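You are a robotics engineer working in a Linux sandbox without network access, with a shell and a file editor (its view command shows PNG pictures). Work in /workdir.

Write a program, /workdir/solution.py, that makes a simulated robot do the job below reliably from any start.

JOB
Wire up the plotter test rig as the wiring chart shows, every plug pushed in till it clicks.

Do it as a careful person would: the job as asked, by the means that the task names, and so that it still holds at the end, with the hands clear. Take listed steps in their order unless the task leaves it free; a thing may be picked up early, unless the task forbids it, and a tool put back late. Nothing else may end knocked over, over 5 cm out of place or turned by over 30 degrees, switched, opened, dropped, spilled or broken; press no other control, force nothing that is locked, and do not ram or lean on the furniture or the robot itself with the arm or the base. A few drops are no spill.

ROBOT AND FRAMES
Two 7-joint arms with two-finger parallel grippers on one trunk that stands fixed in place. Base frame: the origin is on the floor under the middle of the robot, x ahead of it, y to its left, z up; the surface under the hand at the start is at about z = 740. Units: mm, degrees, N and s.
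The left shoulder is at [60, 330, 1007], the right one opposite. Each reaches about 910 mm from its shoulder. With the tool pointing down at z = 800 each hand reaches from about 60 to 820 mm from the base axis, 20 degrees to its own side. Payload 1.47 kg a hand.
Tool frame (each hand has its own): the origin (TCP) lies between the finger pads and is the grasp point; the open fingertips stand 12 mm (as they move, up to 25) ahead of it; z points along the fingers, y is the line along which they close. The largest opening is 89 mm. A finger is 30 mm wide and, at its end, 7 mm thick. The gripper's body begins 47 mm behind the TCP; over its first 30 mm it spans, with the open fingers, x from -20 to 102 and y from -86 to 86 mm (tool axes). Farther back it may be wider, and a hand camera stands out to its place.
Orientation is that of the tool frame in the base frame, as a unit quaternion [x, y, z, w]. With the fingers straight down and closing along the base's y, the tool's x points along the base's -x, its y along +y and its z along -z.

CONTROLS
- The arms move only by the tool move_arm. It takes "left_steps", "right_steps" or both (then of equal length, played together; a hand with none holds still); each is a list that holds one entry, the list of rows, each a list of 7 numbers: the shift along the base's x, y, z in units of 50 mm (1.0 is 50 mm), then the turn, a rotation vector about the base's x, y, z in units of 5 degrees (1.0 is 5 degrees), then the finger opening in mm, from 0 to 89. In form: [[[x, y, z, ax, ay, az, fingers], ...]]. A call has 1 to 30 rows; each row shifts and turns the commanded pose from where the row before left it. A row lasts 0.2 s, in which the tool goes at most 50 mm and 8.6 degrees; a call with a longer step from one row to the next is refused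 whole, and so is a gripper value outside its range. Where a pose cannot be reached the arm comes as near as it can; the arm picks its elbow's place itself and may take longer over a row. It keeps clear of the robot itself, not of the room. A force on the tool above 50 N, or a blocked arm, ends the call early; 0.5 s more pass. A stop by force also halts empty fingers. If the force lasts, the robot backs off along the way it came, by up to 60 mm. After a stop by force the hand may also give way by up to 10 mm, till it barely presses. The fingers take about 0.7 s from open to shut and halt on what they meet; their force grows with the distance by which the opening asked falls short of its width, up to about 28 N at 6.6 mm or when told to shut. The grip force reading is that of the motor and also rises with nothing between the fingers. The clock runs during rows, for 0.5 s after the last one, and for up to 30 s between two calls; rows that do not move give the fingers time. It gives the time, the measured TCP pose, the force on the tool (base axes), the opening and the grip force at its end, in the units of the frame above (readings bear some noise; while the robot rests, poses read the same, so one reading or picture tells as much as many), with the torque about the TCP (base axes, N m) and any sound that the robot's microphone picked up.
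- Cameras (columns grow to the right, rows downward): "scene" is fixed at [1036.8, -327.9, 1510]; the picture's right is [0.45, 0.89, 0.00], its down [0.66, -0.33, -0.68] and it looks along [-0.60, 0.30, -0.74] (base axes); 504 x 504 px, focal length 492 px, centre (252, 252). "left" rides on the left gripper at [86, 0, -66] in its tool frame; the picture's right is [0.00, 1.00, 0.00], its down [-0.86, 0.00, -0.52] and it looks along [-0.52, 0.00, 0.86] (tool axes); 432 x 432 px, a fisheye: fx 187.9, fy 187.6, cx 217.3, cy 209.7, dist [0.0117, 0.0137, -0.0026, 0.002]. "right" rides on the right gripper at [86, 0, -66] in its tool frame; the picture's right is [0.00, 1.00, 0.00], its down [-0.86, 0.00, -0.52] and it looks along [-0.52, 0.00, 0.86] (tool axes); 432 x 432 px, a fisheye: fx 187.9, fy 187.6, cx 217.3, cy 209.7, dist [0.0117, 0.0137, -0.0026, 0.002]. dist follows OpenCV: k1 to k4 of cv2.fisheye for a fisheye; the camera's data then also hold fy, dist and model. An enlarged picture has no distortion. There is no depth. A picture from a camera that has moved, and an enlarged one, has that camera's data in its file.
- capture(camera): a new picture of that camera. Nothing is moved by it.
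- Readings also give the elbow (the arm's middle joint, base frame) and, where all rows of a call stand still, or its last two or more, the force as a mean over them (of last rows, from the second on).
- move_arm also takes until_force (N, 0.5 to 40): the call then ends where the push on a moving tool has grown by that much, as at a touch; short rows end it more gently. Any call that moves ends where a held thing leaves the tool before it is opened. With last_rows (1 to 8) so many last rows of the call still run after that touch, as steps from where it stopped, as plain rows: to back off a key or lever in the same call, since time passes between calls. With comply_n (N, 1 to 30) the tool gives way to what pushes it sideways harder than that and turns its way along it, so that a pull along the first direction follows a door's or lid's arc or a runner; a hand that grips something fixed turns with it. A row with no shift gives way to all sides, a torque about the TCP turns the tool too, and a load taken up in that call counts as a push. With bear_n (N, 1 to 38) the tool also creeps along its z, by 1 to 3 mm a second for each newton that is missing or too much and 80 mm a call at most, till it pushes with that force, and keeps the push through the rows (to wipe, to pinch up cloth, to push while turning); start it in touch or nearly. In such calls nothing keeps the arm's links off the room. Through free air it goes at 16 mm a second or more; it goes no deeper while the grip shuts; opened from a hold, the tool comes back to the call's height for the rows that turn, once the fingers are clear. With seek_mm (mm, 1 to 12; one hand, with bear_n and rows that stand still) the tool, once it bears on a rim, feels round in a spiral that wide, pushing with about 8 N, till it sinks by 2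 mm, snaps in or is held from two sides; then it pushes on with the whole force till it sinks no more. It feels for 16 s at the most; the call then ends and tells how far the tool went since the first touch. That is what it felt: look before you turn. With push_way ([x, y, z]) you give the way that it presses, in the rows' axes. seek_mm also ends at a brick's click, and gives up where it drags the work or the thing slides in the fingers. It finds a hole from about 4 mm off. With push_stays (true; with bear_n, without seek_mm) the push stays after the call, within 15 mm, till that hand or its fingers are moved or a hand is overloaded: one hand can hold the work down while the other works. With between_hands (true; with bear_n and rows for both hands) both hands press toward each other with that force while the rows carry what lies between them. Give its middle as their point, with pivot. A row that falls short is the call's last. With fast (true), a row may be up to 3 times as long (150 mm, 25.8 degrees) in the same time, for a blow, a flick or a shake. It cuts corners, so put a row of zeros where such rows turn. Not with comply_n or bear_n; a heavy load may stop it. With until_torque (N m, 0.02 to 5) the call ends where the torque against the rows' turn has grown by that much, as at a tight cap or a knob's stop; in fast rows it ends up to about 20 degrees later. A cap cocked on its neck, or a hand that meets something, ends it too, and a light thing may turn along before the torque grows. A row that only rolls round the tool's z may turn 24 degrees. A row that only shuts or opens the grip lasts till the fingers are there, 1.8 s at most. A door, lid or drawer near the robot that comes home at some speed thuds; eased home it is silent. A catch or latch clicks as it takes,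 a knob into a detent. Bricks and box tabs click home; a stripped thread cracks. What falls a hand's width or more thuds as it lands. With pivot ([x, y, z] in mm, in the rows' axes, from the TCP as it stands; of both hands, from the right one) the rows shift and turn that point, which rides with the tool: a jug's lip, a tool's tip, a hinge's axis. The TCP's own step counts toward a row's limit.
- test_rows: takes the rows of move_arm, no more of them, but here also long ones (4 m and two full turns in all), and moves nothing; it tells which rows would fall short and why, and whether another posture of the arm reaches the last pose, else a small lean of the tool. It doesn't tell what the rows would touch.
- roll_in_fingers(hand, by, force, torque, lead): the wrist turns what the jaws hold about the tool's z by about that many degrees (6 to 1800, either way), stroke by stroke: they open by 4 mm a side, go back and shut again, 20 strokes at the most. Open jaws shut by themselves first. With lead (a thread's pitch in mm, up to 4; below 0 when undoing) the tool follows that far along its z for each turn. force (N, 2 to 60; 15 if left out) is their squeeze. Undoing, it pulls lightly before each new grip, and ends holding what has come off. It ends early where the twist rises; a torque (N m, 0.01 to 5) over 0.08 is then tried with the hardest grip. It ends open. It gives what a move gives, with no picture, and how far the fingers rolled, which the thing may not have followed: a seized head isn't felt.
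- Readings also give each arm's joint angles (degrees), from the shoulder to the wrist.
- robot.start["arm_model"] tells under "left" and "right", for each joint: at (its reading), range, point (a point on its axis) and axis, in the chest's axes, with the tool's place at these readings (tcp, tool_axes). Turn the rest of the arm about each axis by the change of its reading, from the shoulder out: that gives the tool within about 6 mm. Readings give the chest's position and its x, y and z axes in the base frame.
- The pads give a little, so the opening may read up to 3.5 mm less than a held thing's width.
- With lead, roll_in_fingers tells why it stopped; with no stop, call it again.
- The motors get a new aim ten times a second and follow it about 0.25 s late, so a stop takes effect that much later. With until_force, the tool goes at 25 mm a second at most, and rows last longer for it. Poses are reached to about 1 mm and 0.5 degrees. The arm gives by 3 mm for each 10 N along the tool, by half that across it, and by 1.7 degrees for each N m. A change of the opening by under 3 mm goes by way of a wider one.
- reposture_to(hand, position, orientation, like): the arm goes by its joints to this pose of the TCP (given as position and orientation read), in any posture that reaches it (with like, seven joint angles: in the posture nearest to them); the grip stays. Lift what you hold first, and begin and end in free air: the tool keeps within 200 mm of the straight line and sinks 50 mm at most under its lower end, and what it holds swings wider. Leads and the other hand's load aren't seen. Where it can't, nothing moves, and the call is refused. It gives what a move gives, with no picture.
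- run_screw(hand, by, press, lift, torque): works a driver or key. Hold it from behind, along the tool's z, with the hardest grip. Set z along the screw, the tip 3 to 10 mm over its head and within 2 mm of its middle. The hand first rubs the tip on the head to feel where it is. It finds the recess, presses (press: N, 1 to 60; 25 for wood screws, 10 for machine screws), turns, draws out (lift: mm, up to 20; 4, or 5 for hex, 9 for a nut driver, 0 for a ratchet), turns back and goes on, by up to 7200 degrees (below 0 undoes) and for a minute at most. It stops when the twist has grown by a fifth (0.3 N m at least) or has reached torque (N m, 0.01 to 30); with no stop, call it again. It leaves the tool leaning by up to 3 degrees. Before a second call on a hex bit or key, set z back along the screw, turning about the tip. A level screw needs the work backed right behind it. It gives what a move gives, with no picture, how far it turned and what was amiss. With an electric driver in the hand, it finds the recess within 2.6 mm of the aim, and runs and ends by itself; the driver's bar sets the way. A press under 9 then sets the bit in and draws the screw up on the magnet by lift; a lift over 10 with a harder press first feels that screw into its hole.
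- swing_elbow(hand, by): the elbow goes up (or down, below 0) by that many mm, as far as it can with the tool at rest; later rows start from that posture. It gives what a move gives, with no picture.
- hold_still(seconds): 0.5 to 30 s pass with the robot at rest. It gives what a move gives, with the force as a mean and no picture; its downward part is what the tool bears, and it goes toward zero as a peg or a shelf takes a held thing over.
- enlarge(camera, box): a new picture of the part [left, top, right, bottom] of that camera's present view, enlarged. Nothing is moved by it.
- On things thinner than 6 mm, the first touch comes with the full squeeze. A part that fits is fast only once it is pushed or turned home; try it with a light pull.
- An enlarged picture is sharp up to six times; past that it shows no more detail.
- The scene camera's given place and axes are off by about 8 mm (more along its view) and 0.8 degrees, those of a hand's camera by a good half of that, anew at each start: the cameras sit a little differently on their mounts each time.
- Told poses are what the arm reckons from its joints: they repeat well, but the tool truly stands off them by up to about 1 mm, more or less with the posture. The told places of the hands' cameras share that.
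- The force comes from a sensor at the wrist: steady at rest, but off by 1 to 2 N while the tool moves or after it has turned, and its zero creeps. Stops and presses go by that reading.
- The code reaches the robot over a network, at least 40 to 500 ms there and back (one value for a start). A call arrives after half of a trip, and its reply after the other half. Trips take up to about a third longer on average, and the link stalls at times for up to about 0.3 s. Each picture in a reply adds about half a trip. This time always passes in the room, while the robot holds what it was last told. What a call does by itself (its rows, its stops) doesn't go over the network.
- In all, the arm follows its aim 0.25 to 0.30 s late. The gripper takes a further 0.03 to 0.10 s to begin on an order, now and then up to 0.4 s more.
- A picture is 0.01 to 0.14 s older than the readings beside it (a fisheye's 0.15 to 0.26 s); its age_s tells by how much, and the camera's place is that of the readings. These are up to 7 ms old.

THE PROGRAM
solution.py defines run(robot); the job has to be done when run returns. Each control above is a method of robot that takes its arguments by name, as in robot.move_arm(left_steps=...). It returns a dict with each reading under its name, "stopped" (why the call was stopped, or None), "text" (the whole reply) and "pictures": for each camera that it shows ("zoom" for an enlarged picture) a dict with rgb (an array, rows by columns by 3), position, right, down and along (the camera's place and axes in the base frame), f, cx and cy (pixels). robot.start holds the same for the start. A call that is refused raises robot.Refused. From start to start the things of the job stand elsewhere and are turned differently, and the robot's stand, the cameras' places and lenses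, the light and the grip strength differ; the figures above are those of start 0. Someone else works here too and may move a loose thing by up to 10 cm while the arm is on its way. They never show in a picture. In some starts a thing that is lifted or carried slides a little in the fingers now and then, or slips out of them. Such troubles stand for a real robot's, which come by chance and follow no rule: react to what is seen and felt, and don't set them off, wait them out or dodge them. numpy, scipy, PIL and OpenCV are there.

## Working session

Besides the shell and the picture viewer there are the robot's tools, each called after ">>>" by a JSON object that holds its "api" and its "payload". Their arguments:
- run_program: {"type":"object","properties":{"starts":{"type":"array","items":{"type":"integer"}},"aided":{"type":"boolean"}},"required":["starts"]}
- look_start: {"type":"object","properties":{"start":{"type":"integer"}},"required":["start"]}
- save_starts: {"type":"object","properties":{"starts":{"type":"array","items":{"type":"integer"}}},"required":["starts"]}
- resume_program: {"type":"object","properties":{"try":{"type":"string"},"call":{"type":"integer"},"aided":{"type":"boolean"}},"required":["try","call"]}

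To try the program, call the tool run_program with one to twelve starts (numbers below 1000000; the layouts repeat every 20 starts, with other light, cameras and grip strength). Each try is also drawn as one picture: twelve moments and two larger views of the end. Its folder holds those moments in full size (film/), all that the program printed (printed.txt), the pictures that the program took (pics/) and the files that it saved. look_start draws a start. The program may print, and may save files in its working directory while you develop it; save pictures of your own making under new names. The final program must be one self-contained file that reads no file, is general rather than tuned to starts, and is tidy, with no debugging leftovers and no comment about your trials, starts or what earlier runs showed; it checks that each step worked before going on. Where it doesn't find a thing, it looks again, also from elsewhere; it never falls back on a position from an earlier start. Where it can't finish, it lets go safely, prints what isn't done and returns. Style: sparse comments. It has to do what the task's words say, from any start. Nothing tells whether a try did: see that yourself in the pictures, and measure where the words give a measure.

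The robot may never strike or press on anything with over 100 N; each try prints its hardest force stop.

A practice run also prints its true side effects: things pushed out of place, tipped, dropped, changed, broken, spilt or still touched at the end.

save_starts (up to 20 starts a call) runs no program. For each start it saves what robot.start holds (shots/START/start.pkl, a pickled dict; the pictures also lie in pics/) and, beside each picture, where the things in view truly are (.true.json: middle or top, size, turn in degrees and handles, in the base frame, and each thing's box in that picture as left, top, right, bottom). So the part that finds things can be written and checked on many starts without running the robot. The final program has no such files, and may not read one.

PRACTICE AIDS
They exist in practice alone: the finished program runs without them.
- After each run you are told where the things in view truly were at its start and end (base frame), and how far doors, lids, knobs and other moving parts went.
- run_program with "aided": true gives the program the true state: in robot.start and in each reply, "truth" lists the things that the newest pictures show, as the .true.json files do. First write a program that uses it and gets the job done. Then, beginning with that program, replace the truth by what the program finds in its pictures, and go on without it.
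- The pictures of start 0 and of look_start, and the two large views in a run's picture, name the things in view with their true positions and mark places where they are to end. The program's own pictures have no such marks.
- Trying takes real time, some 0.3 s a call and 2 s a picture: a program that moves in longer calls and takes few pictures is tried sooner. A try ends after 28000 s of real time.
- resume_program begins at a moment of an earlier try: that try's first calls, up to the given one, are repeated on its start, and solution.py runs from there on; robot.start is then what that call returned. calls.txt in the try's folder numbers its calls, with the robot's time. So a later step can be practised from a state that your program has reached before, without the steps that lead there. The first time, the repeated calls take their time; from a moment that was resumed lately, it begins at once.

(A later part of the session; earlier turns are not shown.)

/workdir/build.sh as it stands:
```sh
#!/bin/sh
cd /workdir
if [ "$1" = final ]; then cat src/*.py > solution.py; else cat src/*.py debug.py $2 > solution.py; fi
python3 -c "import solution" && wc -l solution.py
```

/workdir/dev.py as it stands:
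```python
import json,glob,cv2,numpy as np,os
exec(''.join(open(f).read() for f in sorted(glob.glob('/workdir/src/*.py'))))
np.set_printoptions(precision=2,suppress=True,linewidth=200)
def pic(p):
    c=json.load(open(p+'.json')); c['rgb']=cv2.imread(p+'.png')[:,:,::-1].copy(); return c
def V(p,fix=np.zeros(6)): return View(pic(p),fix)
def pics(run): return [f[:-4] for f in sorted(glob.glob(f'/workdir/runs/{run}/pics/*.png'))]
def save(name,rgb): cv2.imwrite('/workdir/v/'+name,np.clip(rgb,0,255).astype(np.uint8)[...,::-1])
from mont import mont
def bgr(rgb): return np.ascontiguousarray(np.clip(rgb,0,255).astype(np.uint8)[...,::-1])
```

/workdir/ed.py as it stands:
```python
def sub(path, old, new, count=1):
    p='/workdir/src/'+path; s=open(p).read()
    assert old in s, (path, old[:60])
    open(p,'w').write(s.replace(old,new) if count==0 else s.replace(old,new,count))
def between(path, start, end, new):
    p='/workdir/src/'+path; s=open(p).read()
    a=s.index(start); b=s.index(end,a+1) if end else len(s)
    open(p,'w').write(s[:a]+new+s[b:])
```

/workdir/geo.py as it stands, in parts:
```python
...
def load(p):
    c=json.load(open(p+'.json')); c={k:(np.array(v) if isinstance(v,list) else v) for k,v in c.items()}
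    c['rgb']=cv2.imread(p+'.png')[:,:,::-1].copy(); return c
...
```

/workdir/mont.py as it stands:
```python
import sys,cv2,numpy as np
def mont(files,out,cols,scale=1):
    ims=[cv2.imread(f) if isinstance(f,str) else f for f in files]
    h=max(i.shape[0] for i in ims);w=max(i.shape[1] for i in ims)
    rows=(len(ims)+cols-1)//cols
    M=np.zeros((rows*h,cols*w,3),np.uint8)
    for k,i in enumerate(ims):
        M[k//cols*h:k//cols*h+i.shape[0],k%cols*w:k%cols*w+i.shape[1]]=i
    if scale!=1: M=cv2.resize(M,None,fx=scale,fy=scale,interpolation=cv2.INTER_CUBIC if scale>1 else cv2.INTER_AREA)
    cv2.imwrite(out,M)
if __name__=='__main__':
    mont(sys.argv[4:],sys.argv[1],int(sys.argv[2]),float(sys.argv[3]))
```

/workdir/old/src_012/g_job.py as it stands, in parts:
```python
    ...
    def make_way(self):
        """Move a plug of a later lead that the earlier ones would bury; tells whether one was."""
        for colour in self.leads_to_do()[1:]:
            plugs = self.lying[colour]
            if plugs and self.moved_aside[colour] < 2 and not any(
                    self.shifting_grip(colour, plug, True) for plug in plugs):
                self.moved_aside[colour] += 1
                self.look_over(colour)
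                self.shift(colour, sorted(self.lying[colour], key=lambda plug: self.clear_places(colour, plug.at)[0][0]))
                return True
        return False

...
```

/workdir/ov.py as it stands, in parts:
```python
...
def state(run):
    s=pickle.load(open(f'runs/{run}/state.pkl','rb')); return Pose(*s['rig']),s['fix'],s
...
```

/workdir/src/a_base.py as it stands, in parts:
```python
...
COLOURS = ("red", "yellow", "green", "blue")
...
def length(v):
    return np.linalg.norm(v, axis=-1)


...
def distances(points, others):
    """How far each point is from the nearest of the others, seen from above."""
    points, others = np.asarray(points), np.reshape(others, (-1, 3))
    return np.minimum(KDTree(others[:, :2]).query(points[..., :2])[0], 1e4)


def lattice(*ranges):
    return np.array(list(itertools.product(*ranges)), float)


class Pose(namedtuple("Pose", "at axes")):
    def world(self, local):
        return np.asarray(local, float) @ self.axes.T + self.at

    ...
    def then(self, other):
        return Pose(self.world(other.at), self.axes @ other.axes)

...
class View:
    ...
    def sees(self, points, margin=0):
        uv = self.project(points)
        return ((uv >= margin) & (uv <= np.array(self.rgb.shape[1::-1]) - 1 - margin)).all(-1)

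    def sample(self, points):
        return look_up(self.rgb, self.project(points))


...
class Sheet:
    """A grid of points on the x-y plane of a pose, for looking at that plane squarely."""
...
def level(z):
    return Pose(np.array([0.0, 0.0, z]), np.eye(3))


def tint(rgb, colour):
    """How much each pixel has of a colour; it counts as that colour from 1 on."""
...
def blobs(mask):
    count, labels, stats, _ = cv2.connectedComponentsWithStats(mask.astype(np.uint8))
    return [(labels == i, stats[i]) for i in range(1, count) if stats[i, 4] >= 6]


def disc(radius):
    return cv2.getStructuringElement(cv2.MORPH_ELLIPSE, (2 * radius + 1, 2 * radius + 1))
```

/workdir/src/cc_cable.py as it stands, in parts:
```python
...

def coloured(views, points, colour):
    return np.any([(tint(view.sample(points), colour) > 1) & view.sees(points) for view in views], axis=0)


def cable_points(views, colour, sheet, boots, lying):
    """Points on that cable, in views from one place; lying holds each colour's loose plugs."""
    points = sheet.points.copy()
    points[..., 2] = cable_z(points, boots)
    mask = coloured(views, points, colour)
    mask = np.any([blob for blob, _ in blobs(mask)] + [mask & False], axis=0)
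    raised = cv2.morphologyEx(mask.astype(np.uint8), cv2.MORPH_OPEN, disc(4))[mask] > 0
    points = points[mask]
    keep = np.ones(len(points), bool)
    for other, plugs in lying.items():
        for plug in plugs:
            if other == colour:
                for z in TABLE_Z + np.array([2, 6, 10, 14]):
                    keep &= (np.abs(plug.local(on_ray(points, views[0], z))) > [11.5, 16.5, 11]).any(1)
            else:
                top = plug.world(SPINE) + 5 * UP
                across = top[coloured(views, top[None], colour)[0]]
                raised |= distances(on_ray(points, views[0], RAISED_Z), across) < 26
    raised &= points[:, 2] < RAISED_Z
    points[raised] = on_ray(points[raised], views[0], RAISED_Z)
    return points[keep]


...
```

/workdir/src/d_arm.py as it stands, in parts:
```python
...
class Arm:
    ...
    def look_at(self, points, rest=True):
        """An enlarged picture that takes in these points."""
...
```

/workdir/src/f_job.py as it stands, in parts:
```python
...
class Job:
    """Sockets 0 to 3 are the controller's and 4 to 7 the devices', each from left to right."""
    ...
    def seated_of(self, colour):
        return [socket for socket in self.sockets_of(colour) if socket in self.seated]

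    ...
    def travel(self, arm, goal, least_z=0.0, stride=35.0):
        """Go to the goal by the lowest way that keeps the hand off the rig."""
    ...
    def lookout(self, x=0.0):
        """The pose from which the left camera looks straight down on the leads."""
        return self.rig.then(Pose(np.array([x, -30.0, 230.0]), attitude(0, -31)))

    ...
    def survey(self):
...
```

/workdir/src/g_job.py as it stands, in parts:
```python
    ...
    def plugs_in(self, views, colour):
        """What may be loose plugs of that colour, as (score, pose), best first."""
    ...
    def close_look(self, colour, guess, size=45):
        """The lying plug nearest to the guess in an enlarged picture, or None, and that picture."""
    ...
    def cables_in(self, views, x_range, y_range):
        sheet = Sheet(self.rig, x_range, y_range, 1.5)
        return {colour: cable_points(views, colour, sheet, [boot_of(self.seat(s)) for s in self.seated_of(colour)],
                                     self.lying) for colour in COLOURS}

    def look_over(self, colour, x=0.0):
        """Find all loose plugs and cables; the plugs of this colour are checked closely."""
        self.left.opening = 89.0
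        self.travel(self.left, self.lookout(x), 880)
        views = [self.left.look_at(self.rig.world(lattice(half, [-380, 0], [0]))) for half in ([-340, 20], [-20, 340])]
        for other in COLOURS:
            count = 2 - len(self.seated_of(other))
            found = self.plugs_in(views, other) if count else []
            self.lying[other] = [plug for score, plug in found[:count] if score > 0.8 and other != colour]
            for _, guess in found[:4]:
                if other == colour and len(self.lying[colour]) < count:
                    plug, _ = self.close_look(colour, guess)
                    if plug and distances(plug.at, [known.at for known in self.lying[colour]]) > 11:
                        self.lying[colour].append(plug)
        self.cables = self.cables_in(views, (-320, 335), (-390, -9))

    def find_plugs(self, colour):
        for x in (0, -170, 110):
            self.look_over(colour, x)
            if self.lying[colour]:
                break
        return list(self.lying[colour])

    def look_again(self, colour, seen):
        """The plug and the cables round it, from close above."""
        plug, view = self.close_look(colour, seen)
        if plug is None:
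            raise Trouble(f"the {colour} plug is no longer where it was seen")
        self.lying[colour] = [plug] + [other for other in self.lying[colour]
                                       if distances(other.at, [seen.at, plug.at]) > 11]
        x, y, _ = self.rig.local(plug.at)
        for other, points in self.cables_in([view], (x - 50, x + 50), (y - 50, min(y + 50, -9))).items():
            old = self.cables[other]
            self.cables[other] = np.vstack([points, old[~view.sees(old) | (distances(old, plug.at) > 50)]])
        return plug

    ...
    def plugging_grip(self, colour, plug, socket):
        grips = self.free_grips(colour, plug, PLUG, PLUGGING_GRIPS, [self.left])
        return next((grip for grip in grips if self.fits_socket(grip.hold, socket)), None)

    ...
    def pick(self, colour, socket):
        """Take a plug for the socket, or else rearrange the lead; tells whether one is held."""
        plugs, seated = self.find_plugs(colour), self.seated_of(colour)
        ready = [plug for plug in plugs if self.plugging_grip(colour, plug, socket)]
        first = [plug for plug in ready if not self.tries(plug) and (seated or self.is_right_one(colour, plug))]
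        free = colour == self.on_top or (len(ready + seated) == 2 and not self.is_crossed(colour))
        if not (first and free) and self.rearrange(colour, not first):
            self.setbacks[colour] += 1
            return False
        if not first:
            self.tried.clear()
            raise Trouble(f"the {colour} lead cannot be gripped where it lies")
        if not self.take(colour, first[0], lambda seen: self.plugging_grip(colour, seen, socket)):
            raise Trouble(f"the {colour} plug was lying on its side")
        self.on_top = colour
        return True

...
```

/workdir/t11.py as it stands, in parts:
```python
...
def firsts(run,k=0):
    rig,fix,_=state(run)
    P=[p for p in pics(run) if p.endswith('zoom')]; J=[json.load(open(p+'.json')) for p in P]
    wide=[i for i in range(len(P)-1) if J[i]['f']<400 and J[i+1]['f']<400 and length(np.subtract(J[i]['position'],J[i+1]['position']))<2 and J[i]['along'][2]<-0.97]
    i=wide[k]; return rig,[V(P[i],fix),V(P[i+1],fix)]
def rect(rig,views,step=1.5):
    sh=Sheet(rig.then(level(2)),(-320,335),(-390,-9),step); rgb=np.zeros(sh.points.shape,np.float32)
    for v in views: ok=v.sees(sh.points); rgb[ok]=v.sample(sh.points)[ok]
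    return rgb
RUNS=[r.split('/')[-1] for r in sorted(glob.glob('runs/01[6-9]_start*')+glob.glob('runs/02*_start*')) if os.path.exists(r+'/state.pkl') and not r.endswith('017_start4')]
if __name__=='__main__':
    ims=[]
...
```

View /workdir/v/a.png

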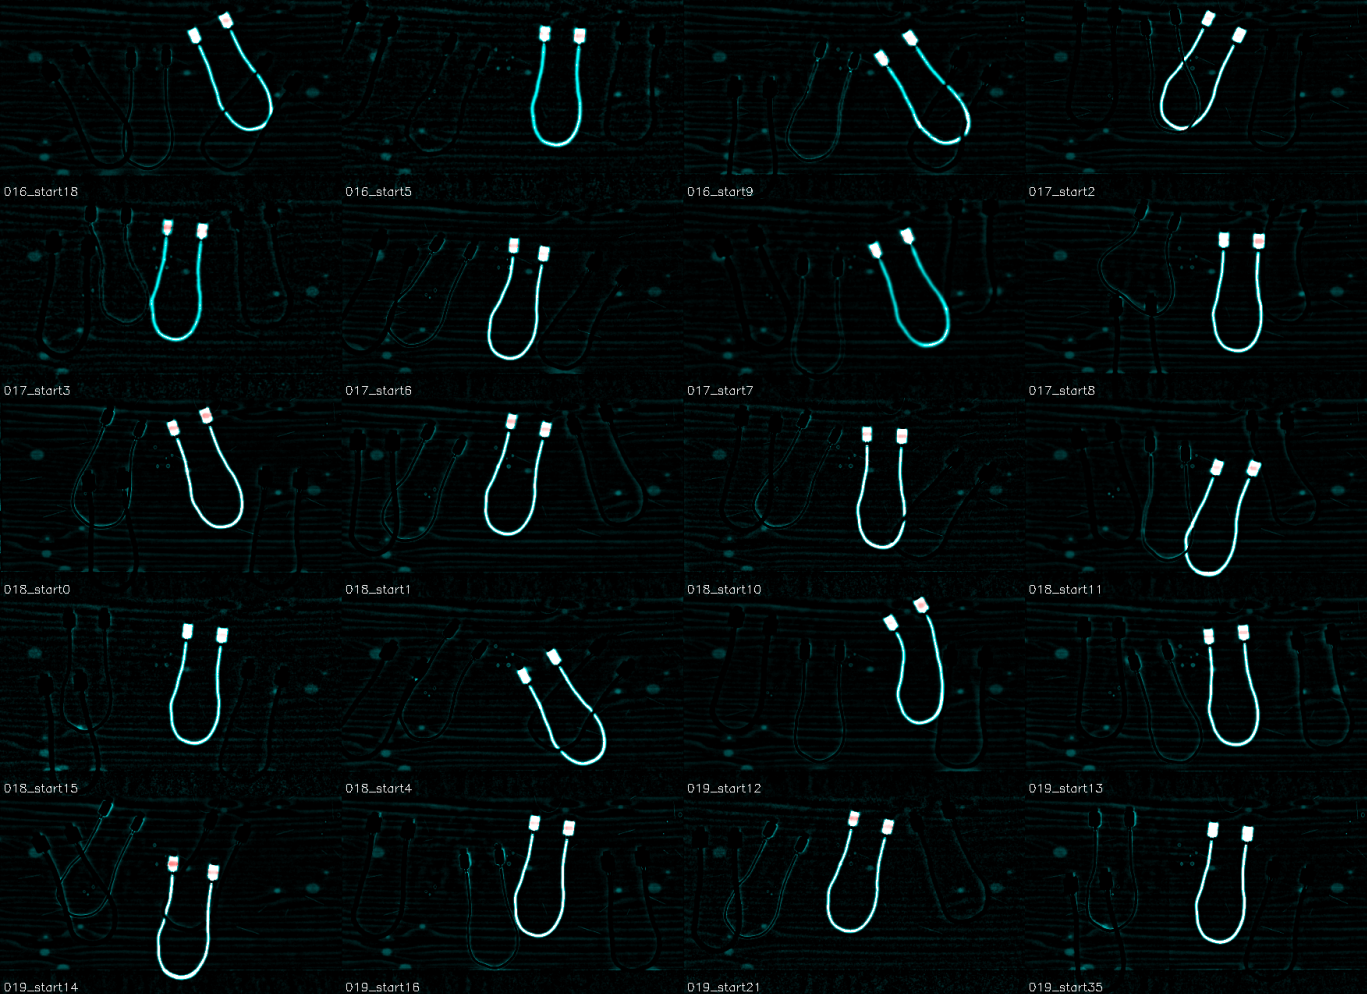

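```bash
cd /workdir && cat > t12.py <<'E'
from t11 import *
rows=[]
for run in RUNS:
    rig,fix,_=state(run)
    P=[p for p in pics(run) if p.endswith('zoom')]; J=[json.load(open(p+'.json')) for p in P]
    wide=[i for i in range(len(P)-1) if J[i]['f']<400 and J[i+1]['f']<400 and length(np.subtract(J[i]['position'],J[i+1]['position']))<2 and J[i]['along'][2]<-0.97]
    out=[]
    for i in wide:
        vs=[V(P[i],fix),V(P[i+1],fix)]; rgb=rect(rig,vs)
        ty=tint(rgb,'yellow'); bg=np.median(tint(vs[1].rgb[::4,::4],'yellow'))
        out.append([(tint(rgb,c)>1).sum() for c in COLOURS]+[(ty>bg+0.9).sum()])
        rows.append((out[-1],run,i,P))
    print(run,np.min(out,0),np.median(out,0))
ims=[]
for k in (0,1,2,3):
  seen=set()
  for o,run,i,P in sorted(rows,key=lambda r:r[0][k]):
    if run in seen: continue
    seen.add(run)
    if len(seen)>3: break
    rig,fix,_=state(run); vs=[V(P[i],fix),V(P[i+1],fix)]; rgb=rect(rig,vs); im=bgr(rgb*0.6); bg=np.median(tint(vs[1].rgb[::4,::4],'yellow'))
    for c,col in (('red',(0,0,255)),('green',(0,255,0)),('blue',(255,0,0)),('yellow',(0,255,255))): im[tint(rgb,c)>(bg+.9 if c=='yellow' else 1)]=col
    cv2.putText(im,run+' '+COLOURS[k],(4,im.shape[0]-5),0,.5,(255,255,255),1); ims.append(im)
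mont(ims,'v/a.png',3,1)
E
python3 t12.py
```

```text
016_start18 [ 221  213  344  257 1487] [1154.5  784.  1246.  1000.  1520. ]
016_start5 [ 683  530 1376  956 1502] [ 969.  573. 1449.  993. 1706.]
016_start9 [   0    0 1090  758   21] [1301.5  709.5 1181.5  940.5 1597.5]
017_start2 [1076  995 1197 1003 1398] [1345.5 1052.5 1356.5 1102.5 1470.5]
017_start3 [ 239  319  436  242 1399] [ 926.  458. 1206.  867. 1506.]
017_start6 [1051  462 1097  843 1502] [1339. 1010. 1289. 1040. 1596.]
017_start7 [ 210  279  376  258 1461] [ 458.  452. 1151.  649. 1526.]
017_start8 [ 473  399 1038  798 1497] [1174.5 1041.  1179.5  988.  1560.5]
018_start0 [ 207  484  414  248 1330] [1147.5 1110.  1154.   934.  1493.5]
018_start1 [ 482  584 1159  609 1293] [1201. 1046. 1227.  940. 1511.]
018_start10 [1085 1057 1189  990 1459] [1342.  1114.5 1252.  1045.5 1533. ]
018_start11 [ 273  290  439  285 1507] [ 939.  700. 1202.  924. 1625.]
018_start15 [ 245  267  877  322 1496] [1327.5  945.5 1382.  1083.5 1563.5]
018_start4 [1028  994 1255 1034 1582] [1299. 1022. 1303. 1107. 1629.]
019_start12 [ 862  448 1076  762 1506] [1026.5  492.  1210.   907.5 1658. ]
019_start13 [ 871  574 1228  730 1527] [1116. 1101. 1266.  957. 1560.]
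019_start14 [ 564  713  964  262 1452] [1024. 1177. 1136.  762. 1562.]
019_start16 [ 976 1149 1172  931 1460] [1399.5 1166.5 1241.5  965.  1470.5]
019_start21 [ 242  292  287  219 1230] [1184.  1019.5 1100.   853.5 1470. ]
019_start35 [ 943 1143 1236  956 1483] [1378.  1158.5 1303.5 1010.5 1506.5]
```

View /workdir/v/a.png

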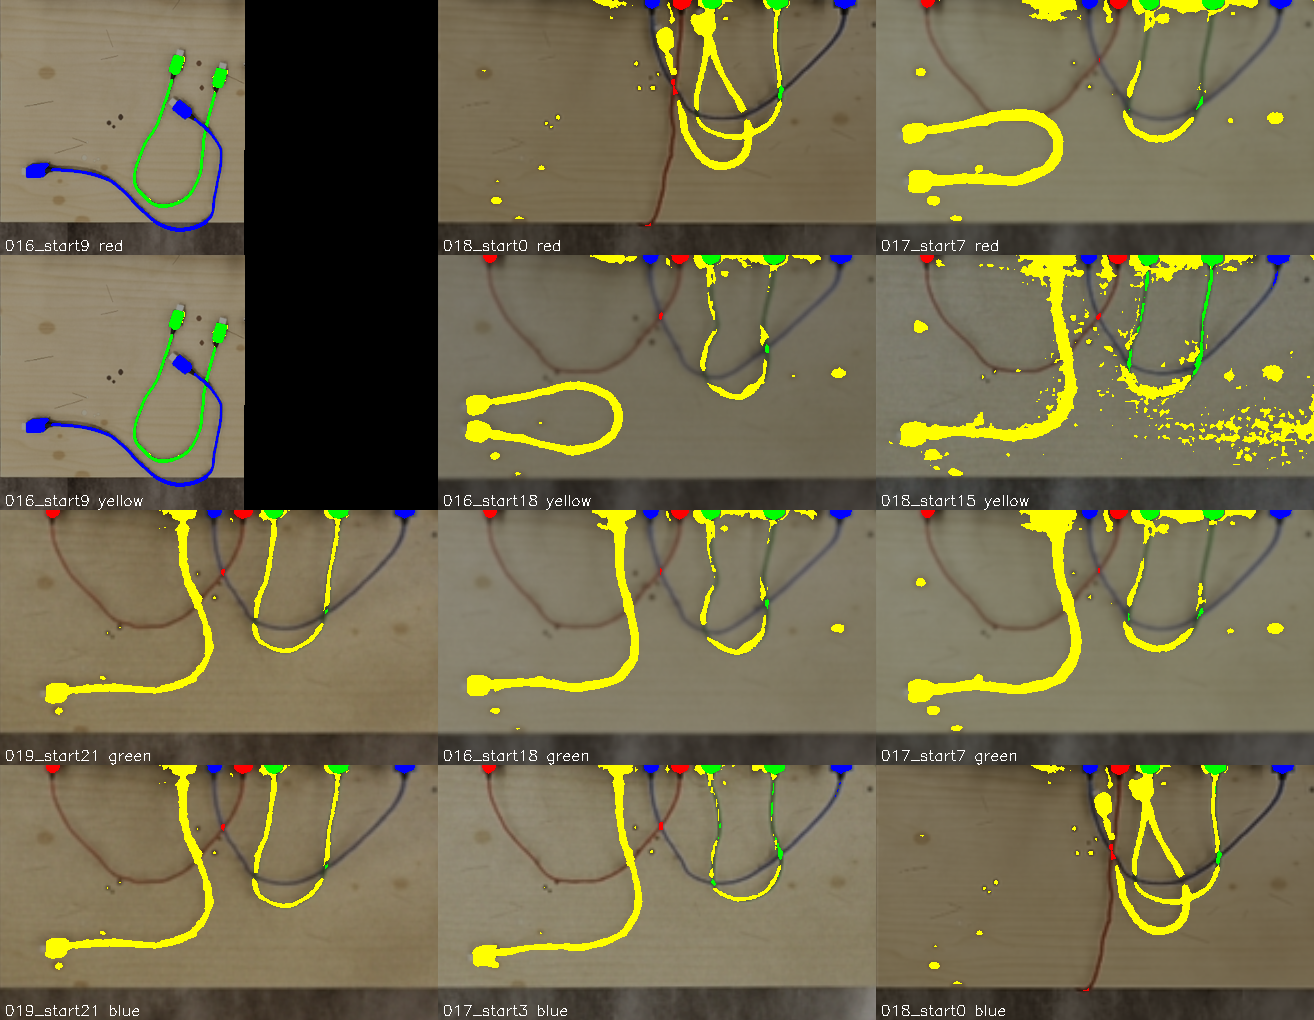

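```bash
cd /workdir && cat > t13.py <<'E'
from t11 import *
for run in sys.argv[1:]:
    rig,fix,_=state(run)
    P=[p for p in pics(run) if p.endswith('zoom')]; J=[json.load(open(p+'.json')) for p in P]
    wide=[i for i in range(len(P)-1) if J[i]['f']<400 and J[i+1]['f']<400 and length(np.subtract(J[i]['position'],J[i+1]['position']))<2 and J[i]['along'][2]<-0.97]
    print(run)
    for i in wide:
        vs=[V(P[i],fix),V(P[i+1],fix)]; rgb=rect(rig,vs)
        g=[v.rgb.mean(-1) for v in vs]
        print('  ',P[i][-8:-5],[int((tint(rgb,c)>1).sum()) for c in COLOURS],[round(float(np.percentile(np.abs(cv2.Laplacian(cv2.GaussianBlur(x,(0,0),1),-1)),99)/x.mean()*100),1) for x in g],[round(float(x.mean())) for x in g],J[i].get('age_s'),np.round(J[i]['position']),round(J[i]['f']))
E
python3 t13.py 019_start21 016_start18 018_start0; cat runs/019_start21/pics/046_zoom.json 2>/dev/null | head -c 600
```

```text
019_start21
   048 [1210, 1061, 1188, 1276] [18.5, 13.2] [119, 139] 0.202 [ 545.   43. 1072.] 274
   079 [1224, 1075, 1132, 1173] [17.9, 12.9] [120, 154] 0.204 [ 545.   43. 1072.] 271
   130 [1208, 1047, 1257, 1065] [17.6, 14.1] [118, 146] 0.18 [ 545.   43. 1072.] 274
   160 [1195, 1037, 1282, 895] [17.2, 14.2] [122, 143] 0.2 [ 545.   44. 1072.] 274
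   193 [1180, 1038, 1203, 892] [16.5, 14.5] [125, 137] 0.194 [ 545.   44. 1072.] 272
   222 [1188, 1002, 1079, 874] [16.7, 14.5] [110, 144] 0.185 [ 545.   43. 1071.] 272
   253 [1224, 913, 1102, 850] [17.7, 13.7] [111, 141] 0.205 [ 545.   43. 1071.] 274
   279 [1231, 917, 1105, 857] [18.2, 13.5] [117, 151] 0.197 [ 544.   43. 1072.] 271
   313 [1132, 847, 1093, 845] [17.6, 13.9] [124, 137] 0.189 [ 545.   43. 1071.] 273
   340 [1031, 928, 1096, 833] [18.2, 13.9] [115, 138] 0.211 [ 545.   43. 1071.] 272
   371 [958, 1328, 1071, 827] [18.2, 14.0] [122, 146] 0.187 [ 545.   43. 1072.] 274
   380 [444, 812, 1098, 531] [12.8, 17.1] [151, 139] 0.21 [ 375.   44. 1072.] 329
   410 [996, 1042, 1075, 836] [18.8, 14.0] [109, 140] 0.187 [ 544.   43. 1072.] 272
   417 [242, 292, 287, 219] [13.4, 22.4] [144, 116] 0.201 [ 375.   44. 1070.] 326
016_start18
   046 [1282, 756, 1341, 1293] [13.5, 10.9] [109, 143] 0.213 [ 595.   45. 1072.] 268
   099 [1281, 776, 1155, 1095] [11.2, 11.4] [123, 132] 0.207 [ 594.   44. 1072.] 267
   125 [1293, 798, 1156, 995] [11.6, 11.7] [120, 130] 0.202 [ 594.   45. 1072.] 266
   155 [1184, 734, 1500, 1058] [12.4, 11.3] [110, 131] 0.196 [ 596.   44. 1071.] 265
   182 [1168, 785, 1431, 1073] [12.4, 11.3] [113, 150] 0.199 [ 594.   44. 1073.] 269
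   224 [1173, 783, 1293, 1057] [12.0, 11.8] [118, 142] 0.193 [ 594.   45. 1073.] 268
   248 [1141, 801, 1241, 1033] [11.3, 11.7] [124, 142] 0.201 [ 594.   45. 1071.] 266
   277 [1189, 803, 1251, 1005] [12.6, 10.9] [125, 141] 0.196 [ 595.   43. 1073.] 267
   308 [1040, 795, 1266, 985] [12.8, 11.6] [115, 137] 0.2 [ 595.   44. 1071.] 264
   333 [942, 807, 1261, 987] [13.1, 11.3] [122, 150] 0.191 [ 594.   44. 1071.] 267
   363 [953, 985, 1202, 965] [13.7, 11.7] [117, 141] 0.191 [ 595.   45. 1072.] 268
   372 [231, 213, 345, 257] [10.8, 18.3] [159, 103] 0.184 [ 425.   44. 1071.] 320
   401 [931, 725, 1190, 943] [13.5, 11.7] [118, 131] 0.193 [ 596.   45. 1072.] 267
   408 [221, 214, 344, 259] [10.8, 17.8] [162, 118] 0.198 [ 424.   44. 1072.] 324
018_start0
   046 [1592, 1170, 1347, 1258] [24.2, 16.0] [99, 130] 0.225 [ 544.   44. 1072.] 261
   078 [1585, 1176, 1194, 1249] [23.3, 16.0] [94, 130] 0.236 [ 545.   44. 1072.] 266
   127 [1577, 1156, 1286, 1132] [22.6, 17.3] [99, 134] 0.241 [ 544.   45. 1072.] 266
   156 [1569, 1138, 1317, 985] [23.4, 17.5] [107, 127] 0.248 [ 543.   44. 1071.] 260
   187 [1577, 1119, 1261, 962] [22.6, 18.0] [106, 141] 0.249 [ 543.   44. 1071.] 262
   213 [1472, 1109, 1157, 952] [22.2, 18.0] [96, 122] 0.252 [ 544.   44. 1072.] 262
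   244 [709, 1111, 1146, 943] [22.0, 17.2] [107, 131] 0.229 [ 544.   44. 1072.] 263
   270 [693, 1023, 1151, 916] [23.3, 17.9] [98, 130] 0.244 [ 545.   44. 1071.] 262
   275 [207, 484, 414, 248] [16.1, 32.2] [125, 97] 0.247 [ 374.   46. 1072.] 317
   289 [722, 1013, 1097, 909] [27.7, 15.9] [92, 136] 0.238 [ 654.   44. 1072.] 173
   308 [532, 1089, 1169, 932] [22.8, 17.7] [99, 132] 0.223 [ 543.   44. 1071.] 260
   335 [1289, 1078, 1149, 936] [23.0, 17.8] [103, 126] 0.243 [ 544.   44. 1072.] 262
   365 [1176, 1017, 1142, 909] [22.9, 18.0] [100, 128] 0.25 [ 544.   44. 1071.] 262
   390 [1119, 999, 1157, 910] [24.5, 17.9] [96, 125] 0.237 [ 544.   44. 1072.] 260
   420 [1065, 1447, 1124, 904] [24.6, 18.2] [98, 121] 0.255 [ 543.   43. 1071.] 260
   448 [1091, 1213, 1134, 909] [24.9, 17.8] [95, 128] 0.225 [ 543.   44. 1072.] 263
```

```bash
cd /workdir && python3 - <<'E'
from ed import *
sub("cc_cable.py", """def coloured(views, points, colour):
    return np.any([(tint(view.sample(points), colour) > 1) & view.sees(points) for view in views], axis=0)
""", """def coloured(views, points, colour):
    \"\"\"Which points of a patch of the table show that colour, each in the sharpest view of it.\"\"\"
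    mask = np.zeros(points.shape[:-1], bool)
    for view in sorted(views, key=lambda view: view.focal[0]):
        seen = view.sees(points)
        tints = tint(view.sample(points), colour)[seen]
        wood = np.median(tints) if colour == "yellow" and seen.any() else np.inf
        mask[seen] = tints > np.clip(wood + 1, 0.2, 1)
    return mask
""")
sub("cc_cable.py", """                across = top[coloured(views, top[None], colour)[0]]
""", """                across = top[np.any([tint(view.sample(top[None])[0], colour) > 1 for view in views], axis=0)]
""")
E
cat > t14.py <<'E'
from t11 import *
rows=[]
for run in RUNS:
    rig,fix,_=state(run)
    P=[p for p in pics(run) if p.endswith('zoom')]; J=[json.load(open(p+'.json')) for p in P]
    wide=[i for i in range(len(P)-1) if J[i]['f']<400 and J[i+1]['f']<400 and length(np.subtract(J[i]['position'],J[i+1]['position']))<2 and J[i]['along'][2]<-0.97]
    sh=Sheet(rig.then(level(2)),(-320,335),(-390,-9),1.5); out=[]
    for i in wide:
        vs=[V(P[i],fix),V(P[i+1],fix)]
        m=[coloured(vs,sh.points,c) for c in COLOURS]; out.append([x.sum() for x in m]+[-m[1].sum(),-len(blobs(m[1]))]); rows.append((out[-1],run,i,P))
    print(run,np.min(out,0),np.median(out,0)[:4])
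ims=[]
for k in (0,1,2,3,4,5):
  seen=set()
  for o,run,i,P in sorted(rows,key=lambda r:r[0][k]):
    if run in seen: continue
    seen.add(run)
    if len(seen)>(2 if k in(0,1,3,5) else 1 if k==2 else 3): break
    rig,fix,_=state(run); vs=[V(P[i],fix),V(P[i+1],fix)]; rgb=rect(rig,vs[::-1]); im=bgr(rgb*0.6); sh=Sheet(rig.then(level(2)),(-320,335),(-390,-9),1.5)
    for c,col in (('red',(0,0,255)),('green',(0,255,0)),('blue',(255,0,0)),('yellow',(0,255,255))): im[coloured(vs,sh.points,c)]=col
    cv2.putText(im,run+' '+P[i][-8:-5]+' '+str(k),(4,im.shape[0]-5),0,.5,(255,255,255),1); ims.append(im)
mont(ims,'v/a.png',3,1)
E
python3 t14.py
```

```text
016_start18 [  934  1355   344   579 -1684    -8] [1154.5 1388.  1246.  1004. ]
016_start5 [  683  1311  1376   956 -1830    -7] [ 969. 1491. 1449.  993.]
016_start9 [    0     2  1079   758 -1704    -8] [1301.5 1434.  1255.   989. ]
017_start2 [ 1076  1300  1197  1003 -1706    -9] [1345.5 1372.5 1356.5 1102.5]
017_start3 [  751  1281   436   555 -1767    -7] [ 936. 1305. 1206.  867.]
017_start6 [ 1069  1334  1084   893 -1704    -7] [1339. 1379. 1295. 1042.]
017_start7 [  311  1181   573   532 -1690    -8] [ 461. 1266. 1157.  665.]
017_start8 [  953  1398  1042   910 -1668    -6] [1173.5 1448.  1195.   987.5]
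018_start0 [  532  1040   414   548 -1684   -11] [1147.5 1357.5 1154.   934. ]
018_start1 [  966  1173  1159   806 -1702   -10] [1201. 1397. 1219.  940.]
018_start10 [ 1086  1375  1181   982 -1730    -7] [1342.  1416.5 1248.  1046. ]
018_start11 [  888  1367   621   575 -1640    -7] [1027. 1464. 1202.  924.]
018_start15 [  919  1388  1010   641 -1818    -8] [1327.5 1455.5 1382.  1088. ]
018_start4 [ 1029  1459  1255  1036 -1773    -7] [1296. 1487. 1303. 1104.]
019_start12 [ 1016  1212  1076   854 -1622    -7] [1083.  1396.5 1266.5  979. ]
019_start13 [  933  1399  1228   799 -1735    -7] [1246. 1450. 1266.  954.]
019_start14 [  712  1315   964   417 -1588    -7] [1024. 1443. 1136.  765.]
019_start16 [  977  1379  1172   933 -1706    -7] [1399.5 1421.  1241.5  965.5]
019_start21 [  960  1072   359   514 -1609    -8] [1184.  1313.5 1101.   855. ]
019_start35 [  949  1415  1236   956 -1725    -7] [1378.  1441.  1303.  1015.5]
```

View /workdir/v/a.png

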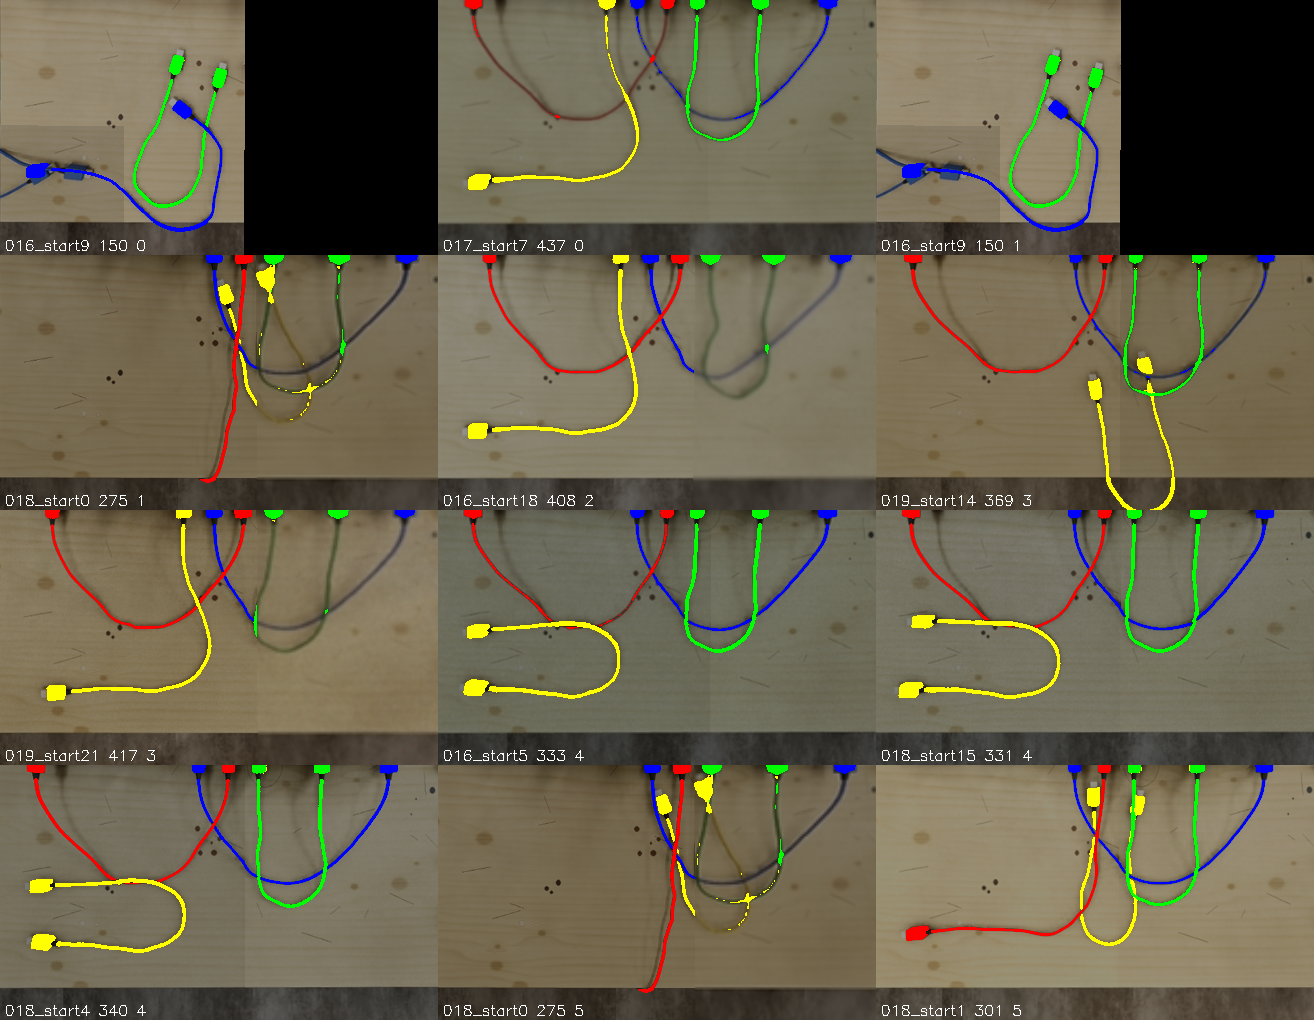

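```bash
cd /workdir && grep -n "def coloured" -A10 src/cc_cable.py && python3 - <<'E'
from ed import *
between("g_job.py", "    def look_over(self", "    def look_again(self", '''    def overview(self, x):
        """Enlarged pictures of the table from above that place, leaving out what is far from it."""
        self.left.opening = 89.0
        self.travel(self.left, self.lookout(x), 880)
        patches = [lattice(xs, ys, [0]) for xs in ([-340, -80], [-135, 135], [80, 340]) for ys in ([-380, -160], [-215, 0])
                   if abs(np.mean(xs) - x) < 250]
        return [self.left.look_at(self.rig.world(patch), rest=patch is patches[0]) for patch in patches]

    def checked_plugs(self, views, colour):
        plugs = []
        for _, guess in self.plugs_in(views, colour)[:4]:
            if len(plugs + self.seated_of(colour)) < 2:
                plug, _ = self.close_look(colour, guess)
                if plug and distances(plug.at, [known.at for known in plugs]) > 11:
                    plugs.append(plug)
        return plugs

    def look_over(self, colour):
        """Find all loose plugs and cables; the plugs of this colour are checked closely."""
        views = self.overview(0)
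        for other in COLOURS:
            count = (2 - len(self.seated_of(other))) * (other != colour)
            found = self.plugs_in(views, other)[:count] if count else []
            self.lying[other] = [plug for score, plug in found if score > 0.8]
        for x in (0, -170, 110):
            self.lying[colour] = self.checked_plugs(self.overview(x) if x else views, colour)
            if self.lying[colour]:
                break
        self.cables = self.cables_in(views, (-320, 335), (-390, -9))

''')
sub("g_job.py", """        plugs, seated = self.find_plugs(colour), self.seated_of(colour)
        ready = [plug for plug in plugs if self.plugging_grip(colour, plug, socket)]
""", """        self.look_over(colour)
        seated = self.seated_of(colour)
        ready = [plug for plug in self.lying[colour] if self.plugging_grip(colour, plug, socket)]
""")
E
sed -n '/def cables_in/,/def look_again/p' src/g_job.py | head -60
cat > e9.py <<'E'
def _exp(robot):
    job = Job(robot)
    job.survey()
    import time
    for x in (0, -170, 110):
        v = job.overview(x); print(x, [round(float(k.focal[0])) for k in v])
    t=time.process_time(); job.look_over("blue"); print("cpu", round(time.process_time()-t,1), {c:(len(job.lying[c]),len(job.cables[c])) for c in COLOURS})
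_run = _exp
E
./build.sh dev e9.py
```

```text
22:def coloured(views, points, colour):
23-    """Which points of a patch of the table show that colour, each in the sharpest view of it."""
24-    mask = np.zeros(points.shape[:-1], bool)
25-    for view in sorted(views, key=lambda view: view.focal[0]):
26-        seen = view.sees(points)
27-        tints = tint(view.sample(points), colour)[seen]
28-        wood = np.median(tints) if colour == "yellow" and seen.any() else np.inf
29-        mask[seen] = tints > np.clip(wood + 1, 0.2, 1)
30-    return mask
31-
32-
    def cables_in(self, views, x_range, y_range):
        sheet = Sheet(self.rig, x_range, y_range, 1.5)
        return {colour: cable_points(views, colour, sheet, [boot_of(self.seat(s)) for s in self.seated_of(colour)],
                                     self.lying) for colour in COLOURS}

    def overview(self, x):
        """Enlarged pictures of the table from above that place, leaving out what is far from it."""
        self.left.opening = 89.0
        self.travel(self.left, self.lookout(x), 880)
        patches = [lattice(xs, ys, [0]) for xs in ([-340, -80], [-135, 135], [80, 340]) for ys in ([-380, -160], [-215, 0])
                   if abs(np.mean(xs) - x) < 250]
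        return [self.left.look_at(self.rig.world(patch), rest=patch is patches[0]) for patch in patches]

    def checked_plugs(self, views, colour):
        plugs = []
        for _, guess in self.plugs_in(views, colour)[:4]:
            if len(plugs + self.seated_of(colour)) < 2:
                plug, _ = self.close_look(colour, guess)
                if plug and distances(plug.at, [known.at for known in plugs]) > 11:
                    plugs.append(plug)
        return plugs

    def look_over(self, colour):
        """Find all loose plugs and cables; the plugs of this colour are checked closely."""
        views = self.overview(0)
        for other in COLOURS:
            count = (2 - len(self.seated_of(other))) * (other != colour)
            found = self.plugs_in(views, other)[:count] if count else []
            self.lying[other] = [plug for score, plug in found if score > 0.8]
        for x in (0, -170, 110):
            self.lying[colour] = self.checked_plugs(self.overview(x) if x else views, colour)
            if self.lying[colour]:
                break
        self.cables = self.cables_in(views, (-320, 335), (-390, -9))

    def look_again(self, colour, seen):
1535 solution.py
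```

>>> {"api": "run_program", "payload": {"starts": [7,14,5,3], "aided": true}}

```text
start 7: the program ran to its end; ended at 82 s after 68 calls; force stops 0; side effects: none; picture: runs/020_start7/film.png
truly, at the start (base frame, mm): yellow lead middle [724.0, -92.0, 743.0]; yellow plug middle [643.0, 9.0, 746.0], turned 24.0 degrees; yellow plug middle [704.0, 36.0, 746.0], turned 24.0 degrees; blue lead middle [427.0, -97.0, 743.0]; blue plug middle [357.0, 12.0, 746.0], turned 18.0 degrees; blue plug middle [420.0, 32.0, 746.0], turned 18.0 degrees; red lead middle [826.0, -36.0, 743.0]; red plug middle [794.0, 89.0, 746.0], turned -1.0 degrees; red plug middle [860.0, 89.0, 746.0], turned -1.0 degrees; green lead middle [535.0, -149.0, 743.0]; green plug middle [507.0, -23.0, 746.0], turned -2.0 degrees; green plug middle [573.0, -25.0, 746.0], turned -2.0 degrees; wiring chart middle [611.0, 296.0, 873.0], turned 0.0 degrees
truly, at the end (base frame, mm): yellow lead middle [724.0, -92.0, 743.0]; yellow plug middle [643.0, 9.0, 746.0], turned 24.0 degrees; yellow plug middle [704.0, 36.0, 746.0], turned 24.0 degrees; blue lead middle [427.0, -97.0, 743.0]; blue plug middle [357.0, 12.0, 746.0], turned 18.0 degrees; blue plug middle [420.0, 32.0, 746.0], turned 18.0 degrees; red lead middle [826.0, -36.0, 743.0]; red plug middle [794.0, 89.0, 746.0], turned -1.0 degrees; red plug middle [860.0, 89.0, 746.0], turned -1.0 degrees; green lead middle [535.0, -149.0, 743.0]; green plug middle [507.0, -23.0, 746.0], turned -2.0 degrees; green plug middle [573.0, -25.0, 746.0], turned -2.0 degrees; wiring chart middle [611.0, 296.0, 873.0], turned 0.0 degrees
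0 [362, 454, 362, 480, 359, 454]
-170 [362, 496, 338, 471]
110 [346, 477, 365, 503]
cpu 2.4 {'red': (2, 839), 'yellow': (2, 953), 'green': (2, 942), 'blue': (2, 876)}
seated [] t 81

start 14: the program ran to its end; ended at 86 s after 68 calls; force stops 0; side effects: none; picture: runs/020_start14/film.png
truly, at the start (base frame, mm): yellow lead middle [578.0, -155.0, 744.0]; yellow plug middle [557.0, -23.0, 747.0], turned -4.0 degrees; yellow plug middle [632.0, -39.0, 747.0], turned -8.0 degrees; blue lead middle [389.0, -93.0, 744.0]; blue plug middle [308.0, 13.0, 747.0], turned 27.0 degrees; blue plug middle [369.0, 30.0, 747.0], turned 24.0 degrees; red lead middle [605.0, -70.0, 743.0]; red plug middle [627.0, 57.0, 746.0], turned -22.0 degrees; red plug middle [688.0, 31.0, 746.0], turned -23.0 degrees; green lead middle [402.0, -46.0, 744.0]; green plug middle [429.0, 80.0, 746.0], turned -26.0 degrees; green plug middle [489.0, 51.0, 746.0], turned -27.0 degrees; wiring chart middle [546.0, 291.0, 873.0], turned 0.0 degrees
truly, at the end (base frame, mm): yellow lead middle [578.0, -155.0, 744.0]; yellow plug middle [557.0, -23.0, 747.0], turned -4.0 degrees; yellow plug middle [632.0, -39.0, 747.0], turned -8.0 degrees; blue lead middle [389.0, -93.0, 744.0]; blue plug middle [308.0, 13.0, 747.0], turned 27.0 degrees; blue plug middle [369.0, 30.0, 747.0], turned 24.0 degrees; red lead middle [605.0, -70.0, 743.0]; red plug middle [627.0, 57.0, 746.0], turned -22.0 degrees; red plug middle [688.0, 31.0, 746.0], turned -23.0 degrees; green lead middle [402.0, -46.0, 744.0]; green plug middle [429.0, 80.0, 746.0], turned -26.0 degrees; green plug middle [489.0, 51.0, 746.0], turned -27.0 degrees; wiring chart middle [546.0, 291.0, 873.0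], turned 0.0 degrees
0 [378, 475, 377, 494, 365, 463]
-170 [385, 514, 354, 482]
110 [354, 489, 373, 514]
cpu 2.6 {'red': (2, 732), 'yellow': (2, 955), 'green': (2, 753), 'blue': (2, 740)}
seated [] t 85

start 5: the program ran to its end; ended at 59 s after 68 calls; force stops 0; side effects: none; picture: runs/020_start5/film.png
truly, at the start (base frame, mm): yellow lead middle [690.0, -86.0, 743.0]; yellow plug middle [665.0, 41.0, 746.0], turned -4.0 degrees; yellow plug middle [730.0, 37.0, 746.0], turned -4.0 degrees; blue lead middle [291.0, -48.0, 742.0]; blue plug middle [314.0, 80.0, 746.0], turned -25.0 degrees; blue plug middle [374.0, 52.0, 746.0], turned -25.0 degrees; red lead middle [832.0, -87.0, 743.0]; red plug middle [812.0, 41.0, 746.0], turned -6.0 degrees; red plug middle [877.0, 35.0, 746.0], turned -6.0 degrees; green lead middle [465.0, -109.0, 743.0]; green plug middle [485.0, 19.0, 746.0], turned -24.0 degrees; green plug middle [546.0, -7.0, 746.0], turned -24.0 degrees; wiring chart middle [636.0, 289.0, 873.0], turned 1.0 degrees
truly, at the end (base frame, mm): yellow lead middle [690.0, -86.0, 743.0]; yellow plug middle [665.0, 41.0, 746.0], turned -4.0 degrees; yellow plug middle [730.0, 37.0, 746.0], turned -4.0 degrees; blue lead middle [291.0, -48.0, 742.0]; blue plug middle [314.0, 80.0, 746.0], turned -25.0 degrees; blue plug middle [374.0, 52.0, 746.0], turned -25.0 degrees; red lead middle [832.0, -87.0, 743.0]; red plug middle [812.0, 41.0, 746.0], turned -6.0 degrees; red plug middle [877.0, 35.0, 746.0], turned -6.0 degrees; green lead middle [465.0, -109.0, 743.0]; green plug middle [485.0, 19.0, 746.0], turned -24.0 degrees; green plug middle [546.0, -7.0, 746.0], turned -24.0 degrees; wiring chart middle [636.0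, 289.0, 873.0], turned 1.0 degrees
0 [358, 450, 364, 480, 359, 451]
-170 [363, 499, 337, 468]
110 [350, 482, 364, 501]
cpu 3.0 {'red': (2, 925), 'yellow': (2, 973), 'green': (2, 954), 'blue': (2, 531)}
seated [] t 59

start 3: the program ran to its end; ended at 62 s after 68 calls; force stops 0; side effects: none; picture: runs/020_start3/film.png
truly, at the start (base frame, mm): yellow lead middle [567.0, -76.0, 743.0]; yellow plug middle [547.0, 52.0, 746.0], turned -6.0 degrees; yellow plug middle [613.0, 45.0, 746.0], turned -6.0 degrees; blue lead middle [353.0, -108.0, 743.0]; blue plug middle [334.0, 20.0, 746.0], turned -6.0 degrees; blue plug middle [399.0, 13.0, 746.0], turned -6.0 degrees; red lead middle [730.0, -55.0, 743.0]; red plug middle [679.0, 64.0, 746.0], turned 9.0 degrees; red plug middle [744.0, 74.0, 746.0], turned 9.0 degrees; green lead middle [456.0, -48.0, 743.0]; green plug middle [404.0, 76.0, 746.0], turned -3.0 degrees; green plug middle [470.0, 72.0, 746.0], turned -3.0 degrees; wiring chart middle [528.0, 290.0, 873.0], turned -1.0 degrees
truly, at the end (base frame, mm): yellow lead middle [567.0, -76.0, 743.0]; yellow plug middle [547.0, 52.0, 746.0], turned -6.0 degrees; yellow plug middle [613.0, 45.0, 746.0], turned -6.0 degrees; blue lead middle [353.0, -108.0, 743.0]; blue plug middle [334.0, 20.0, 746.0], turned -6.0 degrees; blue plug middle [399.0, 13.0, 746.0], turned -6.0 degrees; red lead middle [730.0, -55.0, 743.0]; red plug middle [679.0, 64.0, 746.0], turned 9.0 degrees; red plug middle [744.0, 74.0, 746.0], turned 9.0 degrees; green lead middle [456.0, -48.0, 743.0]; green plug middle [404.0, 76.0, 746.0], turned -3.0 degrees; green plug middle [470.0, 72.0, 746.0], turned -3.0 degrees; wiring chart middle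 [528.0, 290.0, 873.0], turned -1.0 degrees
0 [358, 456, 363, 479, 357, 458]
-170 [365, 500, 345, 476]
110 [346, 486, 362, 503]
cpu 2.4 {'red': (2, 821), 'yellow': (2, 912), 'green': (2, 901), 'blue': (2, 840)}
seated [] t 62
```

```bash
cd /workdir && cat > ov.py <<'E'
from dev import *
import sys,pickle
def state(run):
    s=pickle.load(open(f'runs/{run}/state.pkl','rb')); return Pose(*s['rig']),s['fix'],s
def groups(run):
    rig,fix,_=state(run)
    P=[p for p in pics(run) if p.endswith('zoom')]; J=[json.load(open(p+'.json')) for p in P]; N=[int(p.split('/')[-1][:-5]) for p in P]
    i=0; out=[]
    while i<len(P)-5:
        if N[i+5]-N[i]==5 and J[i]['along'][2]<-0.97 and abs(J[i]['position'][0]-rig.at[0])<20: out.append((N[i],[V(p,fix) for p in P[i:i+6]])); i+=6
        else: i+=1
    return out
def flat(views,sh):
    rgb=np.zeros(sh.points.shape,np.float32)
    for v in sorted(views,key=lambda v:v.focal[0]): ok=v.sees(sh.points); rgb[ok]=v.sample(sh.points)[ok]
    return rgb
def overviews(run,step=1.7,masks=False):
    rig,fix,_=state(run); out=[]; last=None
    sh=Sheet(rig.then(level(5)),(-420,420) if masks else (-340,340),(-420 if masks else -330,20),step)
    for n,views in groups(run):
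        rgb=flat(views,sh); im=bgr(rgb)
        m=np.array([coloured(views,sh.points,c) for c in COLOURS])
        if masks:
            for k,col in enumerate(((0,0,255),(0,255,255),(0,255,0),(255,0,0))): im[m[k]]=col
        m=m[:,20:,20:-20]
        if last is not None and sum((a&~cv2.dilate(b.astype(np.uint8),disc(2)).astype(bool)).sum() for a,b in zip(m,last))<20: continue
        last=m
        cv2.putText(im,run[9:]+' '+str(n),(4,im.shape[0]-5),0,.5,(255,255,255),1); out.append(im)
    return out
if __name__=='__main__':
    n=int(os.environ.get('N',16)); a=int(os.environ.get('A',0)); st=float(os.environ.get('S',2))
    mont([im for r in sys.argv[1:] for im in overviews(r,st,'M' in os.environ)[a:a+n]],'v/a.png',4 if st>1.8 else 3 if st>1.4 else 2,1)
E
M=1 S=1.3 python3 ov.py 020_start7 020_start14 020_start5 020_start3
```

```text
(no output)
```

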